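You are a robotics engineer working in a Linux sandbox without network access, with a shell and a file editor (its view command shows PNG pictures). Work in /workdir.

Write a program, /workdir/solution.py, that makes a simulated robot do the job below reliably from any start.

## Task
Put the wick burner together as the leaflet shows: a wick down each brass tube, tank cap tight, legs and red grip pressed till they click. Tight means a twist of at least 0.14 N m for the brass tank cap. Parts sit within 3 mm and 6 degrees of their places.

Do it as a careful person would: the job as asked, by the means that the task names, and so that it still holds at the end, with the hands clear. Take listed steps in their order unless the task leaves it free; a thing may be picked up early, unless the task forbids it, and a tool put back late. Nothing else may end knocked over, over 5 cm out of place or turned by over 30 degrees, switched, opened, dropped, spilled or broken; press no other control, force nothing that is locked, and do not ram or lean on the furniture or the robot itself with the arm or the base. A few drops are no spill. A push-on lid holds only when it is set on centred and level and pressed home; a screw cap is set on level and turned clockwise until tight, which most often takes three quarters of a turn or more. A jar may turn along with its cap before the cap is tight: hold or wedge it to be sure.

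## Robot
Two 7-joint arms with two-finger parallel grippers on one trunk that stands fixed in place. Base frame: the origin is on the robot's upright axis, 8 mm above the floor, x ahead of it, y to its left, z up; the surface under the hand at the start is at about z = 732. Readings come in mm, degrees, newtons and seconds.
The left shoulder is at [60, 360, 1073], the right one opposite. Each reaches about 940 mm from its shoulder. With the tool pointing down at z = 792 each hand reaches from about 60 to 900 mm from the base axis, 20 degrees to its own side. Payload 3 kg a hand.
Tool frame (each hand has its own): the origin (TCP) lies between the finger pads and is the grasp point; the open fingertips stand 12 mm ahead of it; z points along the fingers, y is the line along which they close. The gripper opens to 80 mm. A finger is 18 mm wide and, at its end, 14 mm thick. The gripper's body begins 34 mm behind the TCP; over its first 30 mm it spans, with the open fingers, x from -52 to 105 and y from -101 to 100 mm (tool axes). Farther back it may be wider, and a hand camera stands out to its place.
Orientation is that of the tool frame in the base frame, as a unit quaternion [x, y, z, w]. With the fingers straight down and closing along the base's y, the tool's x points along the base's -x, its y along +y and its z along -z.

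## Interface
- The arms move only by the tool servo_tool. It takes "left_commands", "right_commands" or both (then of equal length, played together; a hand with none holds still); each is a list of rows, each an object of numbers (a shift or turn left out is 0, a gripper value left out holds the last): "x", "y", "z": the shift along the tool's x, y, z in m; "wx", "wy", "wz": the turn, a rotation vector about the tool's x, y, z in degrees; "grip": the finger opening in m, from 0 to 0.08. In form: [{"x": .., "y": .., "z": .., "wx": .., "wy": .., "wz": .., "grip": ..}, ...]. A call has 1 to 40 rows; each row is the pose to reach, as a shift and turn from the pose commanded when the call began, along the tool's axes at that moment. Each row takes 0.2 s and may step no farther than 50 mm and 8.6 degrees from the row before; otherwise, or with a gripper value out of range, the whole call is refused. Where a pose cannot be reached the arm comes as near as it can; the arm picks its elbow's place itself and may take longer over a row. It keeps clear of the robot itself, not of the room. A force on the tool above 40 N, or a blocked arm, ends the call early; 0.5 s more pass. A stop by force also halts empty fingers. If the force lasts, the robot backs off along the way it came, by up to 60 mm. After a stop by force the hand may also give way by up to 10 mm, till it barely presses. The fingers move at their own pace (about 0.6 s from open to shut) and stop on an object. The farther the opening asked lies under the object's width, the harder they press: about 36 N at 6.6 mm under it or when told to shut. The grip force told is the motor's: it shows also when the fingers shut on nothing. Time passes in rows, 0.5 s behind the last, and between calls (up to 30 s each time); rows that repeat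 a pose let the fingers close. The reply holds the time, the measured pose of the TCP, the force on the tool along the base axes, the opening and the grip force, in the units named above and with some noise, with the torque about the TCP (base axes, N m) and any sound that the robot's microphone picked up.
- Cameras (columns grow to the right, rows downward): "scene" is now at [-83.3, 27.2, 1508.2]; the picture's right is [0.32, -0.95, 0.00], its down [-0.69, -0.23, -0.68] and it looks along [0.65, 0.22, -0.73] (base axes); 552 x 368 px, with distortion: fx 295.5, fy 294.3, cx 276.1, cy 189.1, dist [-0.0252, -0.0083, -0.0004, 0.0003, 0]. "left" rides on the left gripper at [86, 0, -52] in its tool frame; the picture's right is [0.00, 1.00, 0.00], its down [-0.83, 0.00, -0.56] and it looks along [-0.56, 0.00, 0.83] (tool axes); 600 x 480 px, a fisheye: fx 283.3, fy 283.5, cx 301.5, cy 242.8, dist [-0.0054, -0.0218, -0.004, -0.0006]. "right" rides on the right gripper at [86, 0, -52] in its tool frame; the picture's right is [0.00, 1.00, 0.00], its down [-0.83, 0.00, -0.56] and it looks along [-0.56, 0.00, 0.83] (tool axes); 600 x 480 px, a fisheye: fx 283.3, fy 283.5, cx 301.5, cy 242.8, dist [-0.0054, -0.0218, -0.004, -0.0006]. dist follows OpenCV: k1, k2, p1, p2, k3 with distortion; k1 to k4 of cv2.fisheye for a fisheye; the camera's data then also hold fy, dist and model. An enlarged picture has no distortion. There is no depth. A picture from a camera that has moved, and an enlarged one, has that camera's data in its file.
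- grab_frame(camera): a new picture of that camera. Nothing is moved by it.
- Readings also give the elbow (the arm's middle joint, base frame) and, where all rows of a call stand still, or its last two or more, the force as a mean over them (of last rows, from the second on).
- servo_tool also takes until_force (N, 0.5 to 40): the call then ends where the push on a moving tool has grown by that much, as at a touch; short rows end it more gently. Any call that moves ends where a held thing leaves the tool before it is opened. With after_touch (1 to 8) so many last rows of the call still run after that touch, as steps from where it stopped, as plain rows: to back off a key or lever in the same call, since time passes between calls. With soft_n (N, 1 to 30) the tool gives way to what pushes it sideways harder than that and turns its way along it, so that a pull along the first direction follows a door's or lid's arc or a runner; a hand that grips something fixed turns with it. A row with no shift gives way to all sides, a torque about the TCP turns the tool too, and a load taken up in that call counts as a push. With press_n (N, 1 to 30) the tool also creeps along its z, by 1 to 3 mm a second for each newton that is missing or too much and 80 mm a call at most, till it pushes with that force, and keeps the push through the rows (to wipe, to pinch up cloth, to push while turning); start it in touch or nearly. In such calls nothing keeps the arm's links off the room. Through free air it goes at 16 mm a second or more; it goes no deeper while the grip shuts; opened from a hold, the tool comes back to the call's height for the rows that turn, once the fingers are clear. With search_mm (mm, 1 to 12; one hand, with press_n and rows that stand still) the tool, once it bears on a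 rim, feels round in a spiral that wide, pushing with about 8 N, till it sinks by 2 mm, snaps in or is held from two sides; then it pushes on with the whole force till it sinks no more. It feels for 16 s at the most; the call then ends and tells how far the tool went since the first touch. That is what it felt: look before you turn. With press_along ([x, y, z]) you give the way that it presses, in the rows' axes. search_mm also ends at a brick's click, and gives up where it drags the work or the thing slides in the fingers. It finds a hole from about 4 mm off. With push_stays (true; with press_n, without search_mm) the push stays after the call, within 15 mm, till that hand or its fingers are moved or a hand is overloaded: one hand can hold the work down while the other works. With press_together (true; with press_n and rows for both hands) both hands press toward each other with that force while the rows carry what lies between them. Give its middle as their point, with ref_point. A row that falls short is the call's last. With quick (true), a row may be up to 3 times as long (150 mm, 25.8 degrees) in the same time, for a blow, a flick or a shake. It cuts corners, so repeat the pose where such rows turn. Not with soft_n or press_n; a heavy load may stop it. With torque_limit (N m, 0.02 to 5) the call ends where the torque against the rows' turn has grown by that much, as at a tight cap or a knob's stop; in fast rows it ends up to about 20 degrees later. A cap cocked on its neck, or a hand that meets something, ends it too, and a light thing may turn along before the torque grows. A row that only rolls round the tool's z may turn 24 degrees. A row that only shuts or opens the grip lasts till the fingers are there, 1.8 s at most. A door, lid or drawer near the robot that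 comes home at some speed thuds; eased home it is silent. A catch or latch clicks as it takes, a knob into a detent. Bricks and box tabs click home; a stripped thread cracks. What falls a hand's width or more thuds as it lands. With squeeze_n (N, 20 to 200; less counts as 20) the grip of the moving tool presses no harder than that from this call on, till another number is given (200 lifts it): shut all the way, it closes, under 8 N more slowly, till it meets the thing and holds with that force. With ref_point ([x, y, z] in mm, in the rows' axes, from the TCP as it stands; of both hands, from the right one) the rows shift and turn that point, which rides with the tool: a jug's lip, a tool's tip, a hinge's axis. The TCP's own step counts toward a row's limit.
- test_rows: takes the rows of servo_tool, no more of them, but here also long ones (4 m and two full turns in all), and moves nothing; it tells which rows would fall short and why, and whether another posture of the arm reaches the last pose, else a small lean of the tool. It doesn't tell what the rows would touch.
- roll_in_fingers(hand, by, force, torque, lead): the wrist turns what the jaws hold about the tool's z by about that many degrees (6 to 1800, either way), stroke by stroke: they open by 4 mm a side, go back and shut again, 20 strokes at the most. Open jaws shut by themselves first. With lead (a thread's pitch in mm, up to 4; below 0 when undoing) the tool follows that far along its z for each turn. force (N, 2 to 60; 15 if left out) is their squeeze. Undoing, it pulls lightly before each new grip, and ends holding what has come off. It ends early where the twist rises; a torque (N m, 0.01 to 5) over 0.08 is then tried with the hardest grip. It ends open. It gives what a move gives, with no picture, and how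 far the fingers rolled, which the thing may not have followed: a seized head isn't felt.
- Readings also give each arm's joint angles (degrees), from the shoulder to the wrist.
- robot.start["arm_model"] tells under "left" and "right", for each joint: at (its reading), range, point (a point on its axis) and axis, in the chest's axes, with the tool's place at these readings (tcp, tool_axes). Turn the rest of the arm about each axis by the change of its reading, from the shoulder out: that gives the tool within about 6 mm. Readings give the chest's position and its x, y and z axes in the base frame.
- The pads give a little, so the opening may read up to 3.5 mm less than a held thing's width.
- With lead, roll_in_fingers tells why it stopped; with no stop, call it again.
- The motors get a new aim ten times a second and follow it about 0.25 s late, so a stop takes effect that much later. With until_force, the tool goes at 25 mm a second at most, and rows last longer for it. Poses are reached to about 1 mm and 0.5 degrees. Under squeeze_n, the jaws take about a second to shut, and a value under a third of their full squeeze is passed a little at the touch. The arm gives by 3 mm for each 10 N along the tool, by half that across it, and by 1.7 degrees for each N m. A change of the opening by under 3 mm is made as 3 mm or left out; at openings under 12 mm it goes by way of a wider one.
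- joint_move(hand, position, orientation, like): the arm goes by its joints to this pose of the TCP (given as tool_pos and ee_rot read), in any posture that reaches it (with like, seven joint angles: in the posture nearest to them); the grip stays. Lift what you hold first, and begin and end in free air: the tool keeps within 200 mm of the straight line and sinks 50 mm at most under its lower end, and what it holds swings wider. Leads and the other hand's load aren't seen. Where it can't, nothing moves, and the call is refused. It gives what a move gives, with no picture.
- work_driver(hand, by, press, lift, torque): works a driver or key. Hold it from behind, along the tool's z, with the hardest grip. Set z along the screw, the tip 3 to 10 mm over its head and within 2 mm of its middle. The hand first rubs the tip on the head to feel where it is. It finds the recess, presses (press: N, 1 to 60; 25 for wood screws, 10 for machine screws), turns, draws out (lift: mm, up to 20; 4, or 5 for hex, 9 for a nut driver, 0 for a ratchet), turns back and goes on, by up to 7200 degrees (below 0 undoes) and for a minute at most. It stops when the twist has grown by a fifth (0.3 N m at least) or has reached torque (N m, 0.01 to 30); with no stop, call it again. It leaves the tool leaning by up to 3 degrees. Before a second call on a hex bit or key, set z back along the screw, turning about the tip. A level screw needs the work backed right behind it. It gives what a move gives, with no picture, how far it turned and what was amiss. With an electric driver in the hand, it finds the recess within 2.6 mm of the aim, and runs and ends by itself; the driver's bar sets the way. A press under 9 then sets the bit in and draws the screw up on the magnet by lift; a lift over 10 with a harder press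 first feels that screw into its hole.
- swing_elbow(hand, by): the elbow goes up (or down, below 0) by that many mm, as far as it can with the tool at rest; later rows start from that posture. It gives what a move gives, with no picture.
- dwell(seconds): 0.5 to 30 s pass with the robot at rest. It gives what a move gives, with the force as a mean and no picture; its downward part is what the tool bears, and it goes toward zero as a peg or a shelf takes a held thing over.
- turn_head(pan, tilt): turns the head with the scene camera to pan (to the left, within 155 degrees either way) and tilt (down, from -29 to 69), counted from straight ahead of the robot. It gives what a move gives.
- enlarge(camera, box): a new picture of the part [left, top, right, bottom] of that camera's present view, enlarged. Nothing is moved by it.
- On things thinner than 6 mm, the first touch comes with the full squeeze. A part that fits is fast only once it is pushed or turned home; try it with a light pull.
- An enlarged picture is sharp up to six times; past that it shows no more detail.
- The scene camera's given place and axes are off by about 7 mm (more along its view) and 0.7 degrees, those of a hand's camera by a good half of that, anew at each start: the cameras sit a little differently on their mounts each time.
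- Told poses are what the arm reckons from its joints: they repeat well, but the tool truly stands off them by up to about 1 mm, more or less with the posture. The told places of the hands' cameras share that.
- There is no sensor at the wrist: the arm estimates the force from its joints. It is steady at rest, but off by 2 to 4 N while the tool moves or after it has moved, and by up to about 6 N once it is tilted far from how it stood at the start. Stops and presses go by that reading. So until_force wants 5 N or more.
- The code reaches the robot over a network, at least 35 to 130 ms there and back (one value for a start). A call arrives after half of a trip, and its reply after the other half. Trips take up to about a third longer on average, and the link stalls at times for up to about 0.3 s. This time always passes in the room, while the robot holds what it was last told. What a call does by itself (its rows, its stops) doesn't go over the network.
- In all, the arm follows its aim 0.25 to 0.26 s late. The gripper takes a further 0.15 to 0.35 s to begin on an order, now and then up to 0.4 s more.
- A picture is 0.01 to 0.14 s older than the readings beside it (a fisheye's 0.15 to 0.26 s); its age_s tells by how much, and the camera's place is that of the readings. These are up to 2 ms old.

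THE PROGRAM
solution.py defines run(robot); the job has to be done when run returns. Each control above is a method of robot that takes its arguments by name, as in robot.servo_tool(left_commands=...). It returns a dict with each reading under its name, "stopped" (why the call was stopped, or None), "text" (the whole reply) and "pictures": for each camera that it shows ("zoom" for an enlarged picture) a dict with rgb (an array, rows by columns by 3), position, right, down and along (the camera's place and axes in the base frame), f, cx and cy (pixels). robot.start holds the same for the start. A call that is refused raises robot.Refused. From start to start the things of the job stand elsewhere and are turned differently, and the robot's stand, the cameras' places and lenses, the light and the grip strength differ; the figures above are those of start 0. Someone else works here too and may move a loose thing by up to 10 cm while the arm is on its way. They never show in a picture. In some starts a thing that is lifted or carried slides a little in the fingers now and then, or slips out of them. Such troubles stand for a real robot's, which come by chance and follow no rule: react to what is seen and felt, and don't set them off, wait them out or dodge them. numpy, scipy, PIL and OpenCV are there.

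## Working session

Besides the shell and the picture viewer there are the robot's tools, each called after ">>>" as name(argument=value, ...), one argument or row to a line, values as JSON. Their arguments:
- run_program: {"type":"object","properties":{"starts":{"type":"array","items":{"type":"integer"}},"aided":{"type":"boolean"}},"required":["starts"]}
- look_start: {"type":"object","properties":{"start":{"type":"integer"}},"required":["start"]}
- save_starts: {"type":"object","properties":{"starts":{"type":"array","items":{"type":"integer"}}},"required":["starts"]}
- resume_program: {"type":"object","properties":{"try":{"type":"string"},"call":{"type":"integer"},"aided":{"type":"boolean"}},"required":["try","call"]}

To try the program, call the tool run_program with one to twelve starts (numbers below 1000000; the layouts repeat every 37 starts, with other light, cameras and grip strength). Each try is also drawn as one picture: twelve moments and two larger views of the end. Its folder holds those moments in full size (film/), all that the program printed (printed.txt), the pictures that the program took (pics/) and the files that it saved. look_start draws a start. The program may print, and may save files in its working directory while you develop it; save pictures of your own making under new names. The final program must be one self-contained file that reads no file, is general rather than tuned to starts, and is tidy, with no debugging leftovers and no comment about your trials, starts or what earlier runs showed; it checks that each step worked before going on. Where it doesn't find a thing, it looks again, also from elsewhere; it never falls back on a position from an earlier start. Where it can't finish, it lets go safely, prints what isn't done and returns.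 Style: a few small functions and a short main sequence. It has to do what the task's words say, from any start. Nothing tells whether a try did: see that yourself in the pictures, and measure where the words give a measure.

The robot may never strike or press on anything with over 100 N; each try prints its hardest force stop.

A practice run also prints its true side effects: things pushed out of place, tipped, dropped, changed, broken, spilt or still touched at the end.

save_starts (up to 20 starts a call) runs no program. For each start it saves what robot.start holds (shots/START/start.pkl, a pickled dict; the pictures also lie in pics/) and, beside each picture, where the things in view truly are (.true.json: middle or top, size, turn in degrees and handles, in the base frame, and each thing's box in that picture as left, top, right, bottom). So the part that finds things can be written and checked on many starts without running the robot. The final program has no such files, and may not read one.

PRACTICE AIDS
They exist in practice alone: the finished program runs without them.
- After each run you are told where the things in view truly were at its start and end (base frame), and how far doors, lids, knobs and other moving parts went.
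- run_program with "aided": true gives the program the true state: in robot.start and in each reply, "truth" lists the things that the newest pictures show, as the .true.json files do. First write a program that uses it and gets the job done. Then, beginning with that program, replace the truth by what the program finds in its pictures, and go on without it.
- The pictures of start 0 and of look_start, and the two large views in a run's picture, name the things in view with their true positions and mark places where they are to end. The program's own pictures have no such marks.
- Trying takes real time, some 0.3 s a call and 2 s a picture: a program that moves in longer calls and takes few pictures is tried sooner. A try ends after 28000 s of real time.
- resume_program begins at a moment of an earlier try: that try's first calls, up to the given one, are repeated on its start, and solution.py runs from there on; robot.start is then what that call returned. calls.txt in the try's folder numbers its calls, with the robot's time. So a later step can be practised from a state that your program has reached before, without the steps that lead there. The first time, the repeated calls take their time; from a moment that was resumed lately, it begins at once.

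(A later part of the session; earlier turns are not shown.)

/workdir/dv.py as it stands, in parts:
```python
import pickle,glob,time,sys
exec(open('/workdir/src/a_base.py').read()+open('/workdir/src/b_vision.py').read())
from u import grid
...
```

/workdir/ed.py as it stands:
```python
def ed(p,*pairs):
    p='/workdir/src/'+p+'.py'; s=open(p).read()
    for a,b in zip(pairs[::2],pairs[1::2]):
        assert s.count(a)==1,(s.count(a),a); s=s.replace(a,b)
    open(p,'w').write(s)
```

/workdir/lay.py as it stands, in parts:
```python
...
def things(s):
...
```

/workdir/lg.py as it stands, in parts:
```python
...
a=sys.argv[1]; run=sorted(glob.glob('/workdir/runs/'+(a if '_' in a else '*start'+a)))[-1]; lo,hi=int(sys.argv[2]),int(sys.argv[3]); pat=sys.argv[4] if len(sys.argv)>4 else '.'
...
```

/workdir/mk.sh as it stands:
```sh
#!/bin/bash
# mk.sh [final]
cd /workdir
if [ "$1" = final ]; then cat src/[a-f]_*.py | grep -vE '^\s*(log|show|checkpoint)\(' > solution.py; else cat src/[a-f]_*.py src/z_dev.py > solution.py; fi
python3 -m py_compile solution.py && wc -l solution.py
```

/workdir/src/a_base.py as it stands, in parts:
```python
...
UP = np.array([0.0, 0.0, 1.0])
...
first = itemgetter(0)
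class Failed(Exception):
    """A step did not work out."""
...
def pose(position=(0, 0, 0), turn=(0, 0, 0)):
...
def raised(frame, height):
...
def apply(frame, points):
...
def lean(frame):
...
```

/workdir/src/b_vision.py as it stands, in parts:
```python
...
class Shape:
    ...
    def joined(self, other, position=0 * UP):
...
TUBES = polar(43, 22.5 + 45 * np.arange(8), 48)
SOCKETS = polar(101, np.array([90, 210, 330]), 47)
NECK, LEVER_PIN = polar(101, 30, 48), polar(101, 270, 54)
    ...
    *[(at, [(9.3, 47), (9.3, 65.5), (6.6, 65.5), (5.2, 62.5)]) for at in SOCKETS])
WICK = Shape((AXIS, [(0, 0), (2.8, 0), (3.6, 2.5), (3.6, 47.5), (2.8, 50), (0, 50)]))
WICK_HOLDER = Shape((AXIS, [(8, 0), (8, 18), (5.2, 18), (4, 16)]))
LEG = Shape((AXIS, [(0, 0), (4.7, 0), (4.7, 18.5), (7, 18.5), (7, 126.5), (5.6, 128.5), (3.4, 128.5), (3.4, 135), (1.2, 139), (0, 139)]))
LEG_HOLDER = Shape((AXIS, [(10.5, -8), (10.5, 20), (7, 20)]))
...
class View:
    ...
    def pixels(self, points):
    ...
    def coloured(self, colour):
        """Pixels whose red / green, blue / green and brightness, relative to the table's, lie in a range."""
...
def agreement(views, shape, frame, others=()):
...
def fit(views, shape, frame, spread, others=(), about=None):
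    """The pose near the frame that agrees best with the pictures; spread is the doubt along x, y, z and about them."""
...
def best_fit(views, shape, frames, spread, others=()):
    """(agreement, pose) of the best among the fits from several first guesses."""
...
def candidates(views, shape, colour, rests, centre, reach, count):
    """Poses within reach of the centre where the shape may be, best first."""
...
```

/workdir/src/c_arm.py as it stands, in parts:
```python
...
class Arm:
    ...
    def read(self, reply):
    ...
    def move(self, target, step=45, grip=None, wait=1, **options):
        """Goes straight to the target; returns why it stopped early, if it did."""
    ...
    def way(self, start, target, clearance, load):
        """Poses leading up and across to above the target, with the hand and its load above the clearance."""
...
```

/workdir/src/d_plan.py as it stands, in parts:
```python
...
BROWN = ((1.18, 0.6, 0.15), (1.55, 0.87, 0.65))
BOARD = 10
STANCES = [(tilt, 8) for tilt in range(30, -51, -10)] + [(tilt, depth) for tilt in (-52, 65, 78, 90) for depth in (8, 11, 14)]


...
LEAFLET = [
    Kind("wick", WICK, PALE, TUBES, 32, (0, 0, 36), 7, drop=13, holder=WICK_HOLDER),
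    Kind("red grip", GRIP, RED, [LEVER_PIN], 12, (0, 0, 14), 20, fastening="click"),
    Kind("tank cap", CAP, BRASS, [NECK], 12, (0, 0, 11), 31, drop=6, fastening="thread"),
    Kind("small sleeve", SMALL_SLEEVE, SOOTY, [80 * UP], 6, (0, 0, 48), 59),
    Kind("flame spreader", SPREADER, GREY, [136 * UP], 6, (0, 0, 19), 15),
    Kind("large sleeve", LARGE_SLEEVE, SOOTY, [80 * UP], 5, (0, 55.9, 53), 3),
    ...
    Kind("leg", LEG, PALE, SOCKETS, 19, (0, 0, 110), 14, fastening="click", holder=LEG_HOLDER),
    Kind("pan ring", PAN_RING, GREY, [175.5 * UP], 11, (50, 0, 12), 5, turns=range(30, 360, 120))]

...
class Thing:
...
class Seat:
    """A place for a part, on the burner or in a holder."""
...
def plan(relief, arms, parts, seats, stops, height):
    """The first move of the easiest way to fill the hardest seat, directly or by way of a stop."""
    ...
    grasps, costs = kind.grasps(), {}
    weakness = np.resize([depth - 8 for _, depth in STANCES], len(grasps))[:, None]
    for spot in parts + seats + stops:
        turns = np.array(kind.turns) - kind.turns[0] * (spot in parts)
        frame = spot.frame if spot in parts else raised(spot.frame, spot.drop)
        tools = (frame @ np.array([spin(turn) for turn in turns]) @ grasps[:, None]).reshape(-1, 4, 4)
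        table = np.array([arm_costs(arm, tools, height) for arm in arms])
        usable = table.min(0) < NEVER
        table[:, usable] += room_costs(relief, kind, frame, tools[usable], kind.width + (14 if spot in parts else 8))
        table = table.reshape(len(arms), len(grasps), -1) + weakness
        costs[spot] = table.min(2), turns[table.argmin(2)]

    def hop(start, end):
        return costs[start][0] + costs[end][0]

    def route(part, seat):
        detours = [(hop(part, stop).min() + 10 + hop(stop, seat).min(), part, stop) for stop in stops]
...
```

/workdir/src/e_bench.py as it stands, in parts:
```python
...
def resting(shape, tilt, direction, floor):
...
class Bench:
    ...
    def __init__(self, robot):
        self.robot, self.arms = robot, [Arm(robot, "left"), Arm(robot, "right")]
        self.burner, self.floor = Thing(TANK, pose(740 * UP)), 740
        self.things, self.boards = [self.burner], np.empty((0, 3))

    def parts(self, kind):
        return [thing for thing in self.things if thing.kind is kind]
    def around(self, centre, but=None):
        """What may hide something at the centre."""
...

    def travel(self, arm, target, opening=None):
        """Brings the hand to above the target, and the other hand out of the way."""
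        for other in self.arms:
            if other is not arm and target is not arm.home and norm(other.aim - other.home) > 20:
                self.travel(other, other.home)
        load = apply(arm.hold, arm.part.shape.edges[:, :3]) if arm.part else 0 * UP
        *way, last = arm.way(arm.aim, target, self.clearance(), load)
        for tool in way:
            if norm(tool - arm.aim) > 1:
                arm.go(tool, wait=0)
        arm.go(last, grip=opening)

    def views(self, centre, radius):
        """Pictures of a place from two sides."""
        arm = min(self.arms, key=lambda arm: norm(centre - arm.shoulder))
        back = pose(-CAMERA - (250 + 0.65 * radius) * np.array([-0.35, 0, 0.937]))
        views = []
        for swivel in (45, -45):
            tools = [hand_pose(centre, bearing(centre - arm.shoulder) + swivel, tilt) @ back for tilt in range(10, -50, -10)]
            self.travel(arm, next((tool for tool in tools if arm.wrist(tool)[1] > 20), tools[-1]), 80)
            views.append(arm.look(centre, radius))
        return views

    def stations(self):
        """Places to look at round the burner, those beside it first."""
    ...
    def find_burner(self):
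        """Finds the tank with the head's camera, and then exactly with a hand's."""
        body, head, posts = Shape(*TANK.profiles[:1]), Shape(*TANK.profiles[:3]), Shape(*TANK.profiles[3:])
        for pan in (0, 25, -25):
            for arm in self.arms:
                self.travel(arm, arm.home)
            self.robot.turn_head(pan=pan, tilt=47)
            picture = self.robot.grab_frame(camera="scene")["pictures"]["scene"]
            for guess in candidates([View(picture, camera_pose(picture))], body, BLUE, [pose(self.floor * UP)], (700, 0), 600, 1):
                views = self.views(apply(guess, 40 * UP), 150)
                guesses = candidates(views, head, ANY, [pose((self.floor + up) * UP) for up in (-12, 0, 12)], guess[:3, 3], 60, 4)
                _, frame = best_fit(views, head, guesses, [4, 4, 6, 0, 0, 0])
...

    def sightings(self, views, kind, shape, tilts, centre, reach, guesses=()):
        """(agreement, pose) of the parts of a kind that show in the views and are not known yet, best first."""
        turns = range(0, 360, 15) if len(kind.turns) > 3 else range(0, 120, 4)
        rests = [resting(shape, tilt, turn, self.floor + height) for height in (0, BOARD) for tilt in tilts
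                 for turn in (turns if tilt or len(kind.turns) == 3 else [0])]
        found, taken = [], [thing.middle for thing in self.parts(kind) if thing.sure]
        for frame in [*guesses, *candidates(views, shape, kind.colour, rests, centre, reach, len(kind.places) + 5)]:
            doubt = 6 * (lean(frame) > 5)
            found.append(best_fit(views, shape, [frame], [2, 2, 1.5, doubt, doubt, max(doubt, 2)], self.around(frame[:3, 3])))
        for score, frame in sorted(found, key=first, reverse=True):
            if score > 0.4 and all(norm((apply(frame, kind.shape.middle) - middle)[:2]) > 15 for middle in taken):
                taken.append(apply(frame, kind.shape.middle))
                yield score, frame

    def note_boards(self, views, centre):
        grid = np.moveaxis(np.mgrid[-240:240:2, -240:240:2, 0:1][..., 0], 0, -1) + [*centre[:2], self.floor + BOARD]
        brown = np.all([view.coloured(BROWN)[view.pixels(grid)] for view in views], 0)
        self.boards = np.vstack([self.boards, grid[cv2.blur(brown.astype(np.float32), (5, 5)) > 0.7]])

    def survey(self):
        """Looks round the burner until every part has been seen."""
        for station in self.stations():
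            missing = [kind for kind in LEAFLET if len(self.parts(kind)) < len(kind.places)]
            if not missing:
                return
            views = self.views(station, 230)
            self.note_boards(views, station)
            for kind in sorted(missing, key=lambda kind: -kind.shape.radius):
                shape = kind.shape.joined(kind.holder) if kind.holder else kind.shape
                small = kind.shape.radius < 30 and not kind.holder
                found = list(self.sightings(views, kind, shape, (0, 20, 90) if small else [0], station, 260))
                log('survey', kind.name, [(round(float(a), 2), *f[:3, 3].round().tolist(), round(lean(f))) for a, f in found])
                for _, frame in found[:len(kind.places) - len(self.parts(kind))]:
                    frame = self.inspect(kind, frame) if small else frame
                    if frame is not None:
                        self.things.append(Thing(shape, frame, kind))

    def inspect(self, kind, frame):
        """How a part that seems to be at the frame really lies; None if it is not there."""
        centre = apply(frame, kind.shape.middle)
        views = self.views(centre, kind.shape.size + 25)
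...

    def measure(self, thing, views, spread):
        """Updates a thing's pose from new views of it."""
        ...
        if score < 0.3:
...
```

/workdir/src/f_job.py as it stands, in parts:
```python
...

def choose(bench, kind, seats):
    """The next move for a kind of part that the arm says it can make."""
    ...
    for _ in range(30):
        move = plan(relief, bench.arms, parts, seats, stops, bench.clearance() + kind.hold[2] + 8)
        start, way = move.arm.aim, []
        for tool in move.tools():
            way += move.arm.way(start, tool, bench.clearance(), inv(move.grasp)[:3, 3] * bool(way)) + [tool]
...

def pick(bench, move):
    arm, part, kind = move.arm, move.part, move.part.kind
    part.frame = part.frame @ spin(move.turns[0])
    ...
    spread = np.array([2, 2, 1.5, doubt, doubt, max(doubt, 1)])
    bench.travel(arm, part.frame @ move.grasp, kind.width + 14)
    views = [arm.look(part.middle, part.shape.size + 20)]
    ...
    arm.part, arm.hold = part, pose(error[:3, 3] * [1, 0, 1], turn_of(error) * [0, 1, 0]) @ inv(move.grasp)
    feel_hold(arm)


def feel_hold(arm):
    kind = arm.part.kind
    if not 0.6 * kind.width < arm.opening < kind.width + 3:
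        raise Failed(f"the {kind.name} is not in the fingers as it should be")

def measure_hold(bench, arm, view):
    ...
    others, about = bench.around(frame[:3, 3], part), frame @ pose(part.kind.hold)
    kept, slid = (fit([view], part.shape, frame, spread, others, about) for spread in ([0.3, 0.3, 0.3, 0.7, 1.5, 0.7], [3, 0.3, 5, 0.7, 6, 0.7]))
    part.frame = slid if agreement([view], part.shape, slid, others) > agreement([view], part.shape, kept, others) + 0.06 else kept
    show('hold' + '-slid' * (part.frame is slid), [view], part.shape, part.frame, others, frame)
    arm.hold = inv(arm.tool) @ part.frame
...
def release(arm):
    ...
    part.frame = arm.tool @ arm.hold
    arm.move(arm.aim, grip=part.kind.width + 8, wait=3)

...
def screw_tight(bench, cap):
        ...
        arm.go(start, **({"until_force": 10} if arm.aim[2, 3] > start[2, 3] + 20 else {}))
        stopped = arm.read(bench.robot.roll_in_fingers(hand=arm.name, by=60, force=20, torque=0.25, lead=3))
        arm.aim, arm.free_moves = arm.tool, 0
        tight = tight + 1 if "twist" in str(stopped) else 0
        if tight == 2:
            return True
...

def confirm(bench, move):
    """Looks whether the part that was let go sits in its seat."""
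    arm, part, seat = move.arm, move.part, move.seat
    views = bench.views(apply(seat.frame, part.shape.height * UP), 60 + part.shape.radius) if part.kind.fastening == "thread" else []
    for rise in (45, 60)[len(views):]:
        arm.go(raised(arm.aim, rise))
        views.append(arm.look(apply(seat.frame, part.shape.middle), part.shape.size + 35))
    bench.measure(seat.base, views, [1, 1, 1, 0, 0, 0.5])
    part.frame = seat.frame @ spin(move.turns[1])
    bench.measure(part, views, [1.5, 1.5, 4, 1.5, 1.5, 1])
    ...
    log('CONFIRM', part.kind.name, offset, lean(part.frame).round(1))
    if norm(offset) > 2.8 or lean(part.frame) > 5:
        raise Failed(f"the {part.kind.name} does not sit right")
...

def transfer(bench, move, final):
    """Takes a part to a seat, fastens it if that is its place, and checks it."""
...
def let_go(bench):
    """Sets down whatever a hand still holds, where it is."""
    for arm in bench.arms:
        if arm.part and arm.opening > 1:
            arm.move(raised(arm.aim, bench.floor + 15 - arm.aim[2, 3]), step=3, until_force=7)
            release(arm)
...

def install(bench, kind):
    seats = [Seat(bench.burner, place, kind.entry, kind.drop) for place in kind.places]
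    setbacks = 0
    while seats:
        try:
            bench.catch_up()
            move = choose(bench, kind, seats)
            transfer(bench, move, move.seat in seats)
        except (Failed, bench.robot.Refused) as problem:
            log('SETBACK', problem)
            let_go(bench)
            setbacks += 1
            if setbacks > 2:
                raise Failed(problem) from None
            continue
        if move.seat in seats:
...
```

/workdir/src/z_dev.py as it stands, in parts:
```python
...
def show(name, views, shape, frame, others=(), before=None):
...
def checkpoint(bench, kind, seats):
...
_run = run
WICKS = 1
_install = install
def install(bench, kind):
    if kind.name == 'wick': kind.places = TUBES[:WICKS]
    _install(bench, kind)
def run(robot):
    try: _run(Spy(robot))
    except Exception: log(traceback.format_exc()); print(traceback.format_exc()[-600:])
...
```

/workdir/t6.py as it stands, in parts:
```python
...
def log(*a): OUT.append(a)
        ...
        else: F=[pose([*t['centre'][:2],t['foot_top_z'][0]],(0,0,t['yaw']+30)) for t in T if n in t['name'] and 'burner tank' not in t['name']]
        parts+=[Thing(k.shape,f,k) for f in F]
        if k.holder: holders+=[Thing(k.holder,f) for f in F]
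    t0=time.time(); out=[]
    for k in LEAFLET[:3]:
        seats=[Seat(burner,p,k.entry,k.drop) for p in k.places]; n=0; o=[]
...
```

View /workdir/v/a.png

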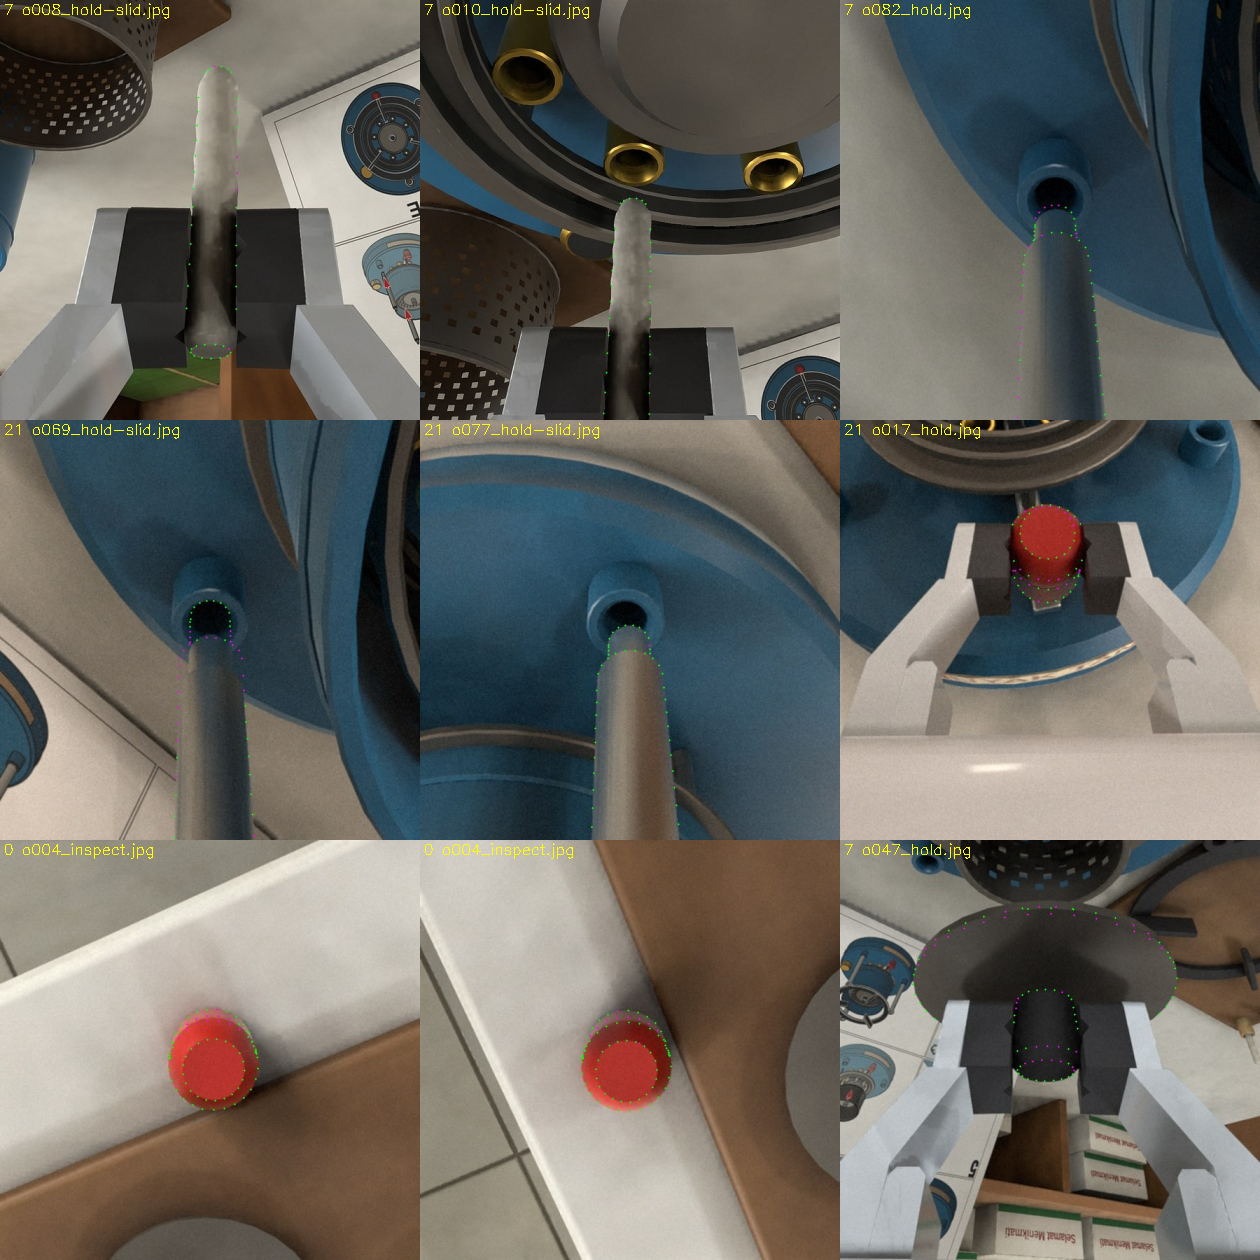

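```bash
cd /workdir && python3 - <<'EOF'
from ed import ed
ed('b_vision',"(2.8, 0), (3.6, 2.5), (3.6, 47.5), (2.8, 50)","(2.9, 0), (3.75, 2.5), (3.75, 47.5), (2.9, 50)",
"[(0, 0), (4.7, 0), (4.7, 18.5), (7, 18.5), (7, 126.5)","[(0, 0), (3.5, 0), (4.7, 3), (4.7, 17), (7, 17), (7, 126.5)",
"np.array([90, 210, 330]), 47)","np.array([90, 210, 330]), 49)")
ed('d_plan',"BOARD = 10\n","BOARD, GAP = 10, 9\n","kind.width + (14 if spot in parts else 8))","kind.width + GAP)",
"[136 * UP]","[137 * UP]","[175.5 * UP]","[177.5 * UP]",
"for depth in (8, 11, 14)]","for depth in (8, 11, 14)]\nSTANCES += [(tilt, 11) for tilt in (-20, 0, 20)]")
s=open('src/e_bench.py').read()
i=s.index('    def sightings'); j=s.index('    def measure')
s=s[:i]+'''    def sightings(self, views, kind, shape, tilts, centre, reach, guesses=()):
        """(agreement, pose) of the parts of a kind that show in the views and are not known yet, best first."""
        turns = range(0, 360, 15) if len(kind.turns) > 3 else range(0, 120, 4)
        rests = [resting(shape, tilt, turn, self.floor + height) for height in ((0, BOARD) if shape is kind.shape else [BOARD])
                 for tilt in tilts for turn in (turns if tilt or len(kind.turns) == 3 else [0])]
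        found = []
        for frame in [*guesses, *candidates(views, shape, kind.colour, rests, centre, reach, len(kind.places) + 5)]:
            doubt = 6 * (lean(frame) > 5)
            found.append(best_fit(views, shape, [frame], [2, 2, 1, doubt, doubt, max(doubt, 2)], self.around(frame[:3, 3])))
        taken = [part.middle for part in self.parts(kind)]
        for score, frame in sorted(found, key=first, reverse=True):
            if score > 0.4 and all(norm((apply(frame, kind.shape.middle) - middle)[:2]) > 15 for middle in taken):
                taken.append(apply(frame, kind.shape.middle))
                yield score, frame

    def note_boards(self, views, centre):
        grid = np.moveaxis(np.mgrid[-240:240:2, -240:240:2, 0:1][..., 0], 0, -1) + [*centre[:2], self.floor + BOARD]
        brown = np.all([view.coloured(BROWN)[view.pixels(grid)] for view in views], 0)
        self.boards = np.vstack([self.boards, grid[cv2.blur(brown.astype(np.float32), (5, 5)) > 0.7]])

    def inspect(self, kind, frame):
        """Looks closely at a part that seems to be at the frame, and notes how it really lies."""
        centre = apply(frame, kind.shape.middle)
        views = self.views(centre, kind.shape.size + 25)
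        score, frame = next(self.sightings(views, kind, kind.shape, (0, 15, 30, 90), centre, 0, [frame]), (0, frame))
        show('inspect', views, kind.shape, frame)
        if score > 0.55:
            self.things.append(Thing(kind.shape, frame, kind))

    def missing(self, kind):
        return len(self.seats[kind]) - len(self.parts(kind))

    def survey(self, kinds, places=()):
        """Looks at the places, and then round the burner, until all parts of these kinds have been seen."""
        for centre, radius in [*places, *[(station, 230) for station in self.stations()]]:
            kinds = sorted(filter(self.missing, kinds), key=lambda kind: -kind.shape.radius)
            if not kinds:
                return
            views = self.views(centre, radius)
            if not places:
                self.note_boards(views, centre)
            for kind in kinds:
                holders = [thing for thing in self.things if thing.shape is kind.holder or thing.kind is kind and thing.shape is not kind.shape]
                shape = kind.shape.joined(kind.holder) if kind.holder and len(holders) < len(kind.places) else kind.shape
                may_lie = shape is kind.shape and (bool(places) or shape.radius < 30)
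                for _, frame in list(self.sightings(views, kind, shape, (0, 20, 90) if may_lie else [0], centre, radius + 30))[:self.missing(kind) + 1]:
                    log('survey', kind.name, round(_, 2), frame[:3, 3].round(), round(lean(frame)), self.missing(kind))
                    if self.missing(kind) and may_lie:
                        self.inspect(kind, frame)
                    elif self.missing(kind):
                        self.things.append(Thing(shape, frame, kind))

    def catch_up(self):
        """Looks for whatever is no longer where it was seen."""
        if not self.burner.sure:
            self.find_burner()
        for part in [thing for thing in self.things if thing.kind and not thing.sure]:
            self.things.remove(part)
            if part.shape is part.kind.shape:
                self.inspect(part.kind, part.frame)
            self.survey([part.kind], [(part.middle, 150), (self.burner.middle, 170)])

'''+s[j:]
open('src/e_bench.py','w').write(s)
ed('e_bench',"""        self.things, self.boards = [self.burner], np.empty((0, 3))
""","""        self.things, self.boards = [self.burner], np.empty((0, 3))
        self.seats = {kind: [Seat(self.burner, place, kind.entry, kind.drop) for place in kind.places] for kind in LEAFLET}
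""",'''    def travel(self, arm, target, opening=None):
        """Brings the hand to above the target, and the other hand out of the way."""
        for other in self.arms:
            if other is not arm and target is not arm.home and norm(other.aim - other.home) > 20:
                self.travel(other, other.home)
''','''    def park(self, but=None):
        for arm in self.arms:
            if arm is not but and norm(arm.aim - arm.home) > 5:
                self.travel(arm, arm.home)

    def travel(self, arm, target, opening=None):
        """Brings the hand to above the target."""
''',"""        views = []
        for swivel""","""        self.park(but=arm)
        views = []
        for swivel""","""            for arm in self.arms:
                self.travel(arm, arm.home)
            self.robot""","""            self.park()
            self.robot""")
ed('f_job',"def choose(bench, kind, seats):","def choose(bench, kind):","plan(relief, bench.arms, parts, seats,","plan(relief, bench.arms, parts, bench.seats[kind],",
"        start, way = move.arm.aim, []\n","        bench.park(but=move.arm)\n        start, way = move.arm.aim, []\n",
"kind.width + 14)","kind.width + GAP)","part.kind.width + 8,","part.kind.width + GAP,",
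"""    feel_hold(arm)


def feel_hold""","""    feel_hold(arm)
    if arm.move(raised(arm.aim, 25), step=3, until_force=10):
        release(arm)
        raise Failed(f"the {kind.name} does not come away")


def feel_hold""",
"""    kept, slid = (fit([view], part.shape, frame, spread, others, about) for spread in ([0.3, 0.3, 0.3, 0.7, 1.5, 0.7], [3, 0.3, 5, 0.7, 6, 0.7]))
    part.frame = slid if agreement([view], part.shape, slid, others) > agreement([view], part.shape, kept, others) + 0.06 else kept
""","""    spreads = [0.3, 0.3, 0.3, 0.7, 1, 0.7], [part.shape.radius / 15, 0.3, 5, 0.7, 5, 0.7]
    kept, slid = (fit([view], part.shape, frame, spread, others, about) for spread in spreads)
    part.frame = slid if agreement([view], part.shape, slid, others) > max(0.5, agreement([view], part.shape, kept, others) + 0.1) else kept
""",
"def transfer(bench, move, final):","def transfer(bench, move):","""    pick(bench, move)
""","""    final = move.seat in bench.seats[kind]
    pick(bench, move)
""","""    confirm(bench, move)

""","""    confirm(bench, move)
    if final:
        bench.seats[kind].remove(move.seat)
        bench.things.remove(move.part)
        place_found = [*apply(inv(bench.burner.frame), move.part.middle)[:2], move.seat.position[2]]
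        bench.burner.shape = bench.burner.shape.joined(kind.shape, move.seat.position if kind.fastening else np.array(place_found))
        checkpoint(bench, kind, bench.seats[kind])

""","if norm(offset) > 2.8 or","if norm(offset) > (5 if part.kind.fastening else 2.8) or","""    for arm in bench.arms:
        bench.travel(arm, arm.home)
""","    bench.park()\n",
"""        stopped = arm.read(bench.robot.roll_in_fingers(hand=arm.name, by=60, force=20, torque=0.25, lead=3))
        arm.aim, arm.free_moves = arm.tool, 0
        tight = tight + 1 if "twist" in str(stopped) else 0
        if tight == 2:""","""        reply = bench.robot.roll_in_fingers(hand=arm.name, by=60, force=20, torque=0.25, lead=3)
        tight = tight + 1 if "twist" in str(arm.read(reply)) else 0
        arm.aim, arm.free_moves = arm.tool, 0
        if tight > 2 or tight == 2 and reply["fingers rolled"] < 15:""")
s=open('src/f_job.py').read()
i=s.index('def install'); j=s.index('def run')
s=s[:i]+'''def install(bench, kind):
    setbacks = 0
    while bench.seats[kind]:
        try:
            bench.catch_up()
            transfer(bench, choose(bench, kind))
        except (Failed, bench.robot.Refused) as problem:
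            log('SETBACK', problem)
            let_go(bench)
            setbacks += 1
            if setbacks > 2:
                raise


'''+s[j:]
open('src/f_job.py','w').write(s)
ed('z_dev',"    if kind.name == 'wick': kind.places = TUBES[:WICKS]\n","""    if kind.name == 'wick':
        pickle.dump((bench.floor, bench.boards, [(t.kind and t.kind.name, t.frame) for t in bench.things]), open('B.pkl', 'wb'))
        del bench.seats[kind][WICKS:]
""","WICKS = 1","WICKS = 8")
s=open('t6.py').read()
s=s.replace("        parts+=[Thing","        if n=='cap' and s not in(12,14,24): F=[pose([*apply(f,16*UP)[:2],z+10]) for f in F]\n        parts+=[Thing").replace("LEAFLET[:3]:","LEAFLET[1:3]:")
open('t6.py','w').write(s)
EOF
./mk.sh; python3 t6.py "sorted(SETS)"
```

```text
1040 solution.py
0 red l0:5+1 | tank r20*:14+5 l0:5+1 1s
2 red r0:5+2 | tank r10:8+2 1s
4 red r0:4+1 | tank r20:12+6 1s
6 red r-20:6+2 | tank r0:5+1 1s
9 red r90:15+25 | tank r20:13+4 1s
10 red r0:4+1 | tank r20:12+4 1s
12 red r0:4+1 | tank r-10:8+4 1s
14 red r-52:25+14 | tank r-20:7+2 1s
17 red l65:26+14 | tank r20:12+6 1s
18 red r0:6+0 | tank r10:12+2 1s
19 red r65:7+14 | tank r-20:43+9 1s
20 red r0:4+1 | tank r10:12+3 1s
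21 red r65:11+13 | tank r-20:10+6 1s
22 red r65:8+14 | tank r10:7+2 1s
24 red r-10:7+1 | tank r0:5+1 1s
25 red r0:5+1 | tank r20:11+5 1s
27 red r65:7+14 | tank r20:13+11 1s
29 red r0:4+4 | tank r-20:11+2 1s
```

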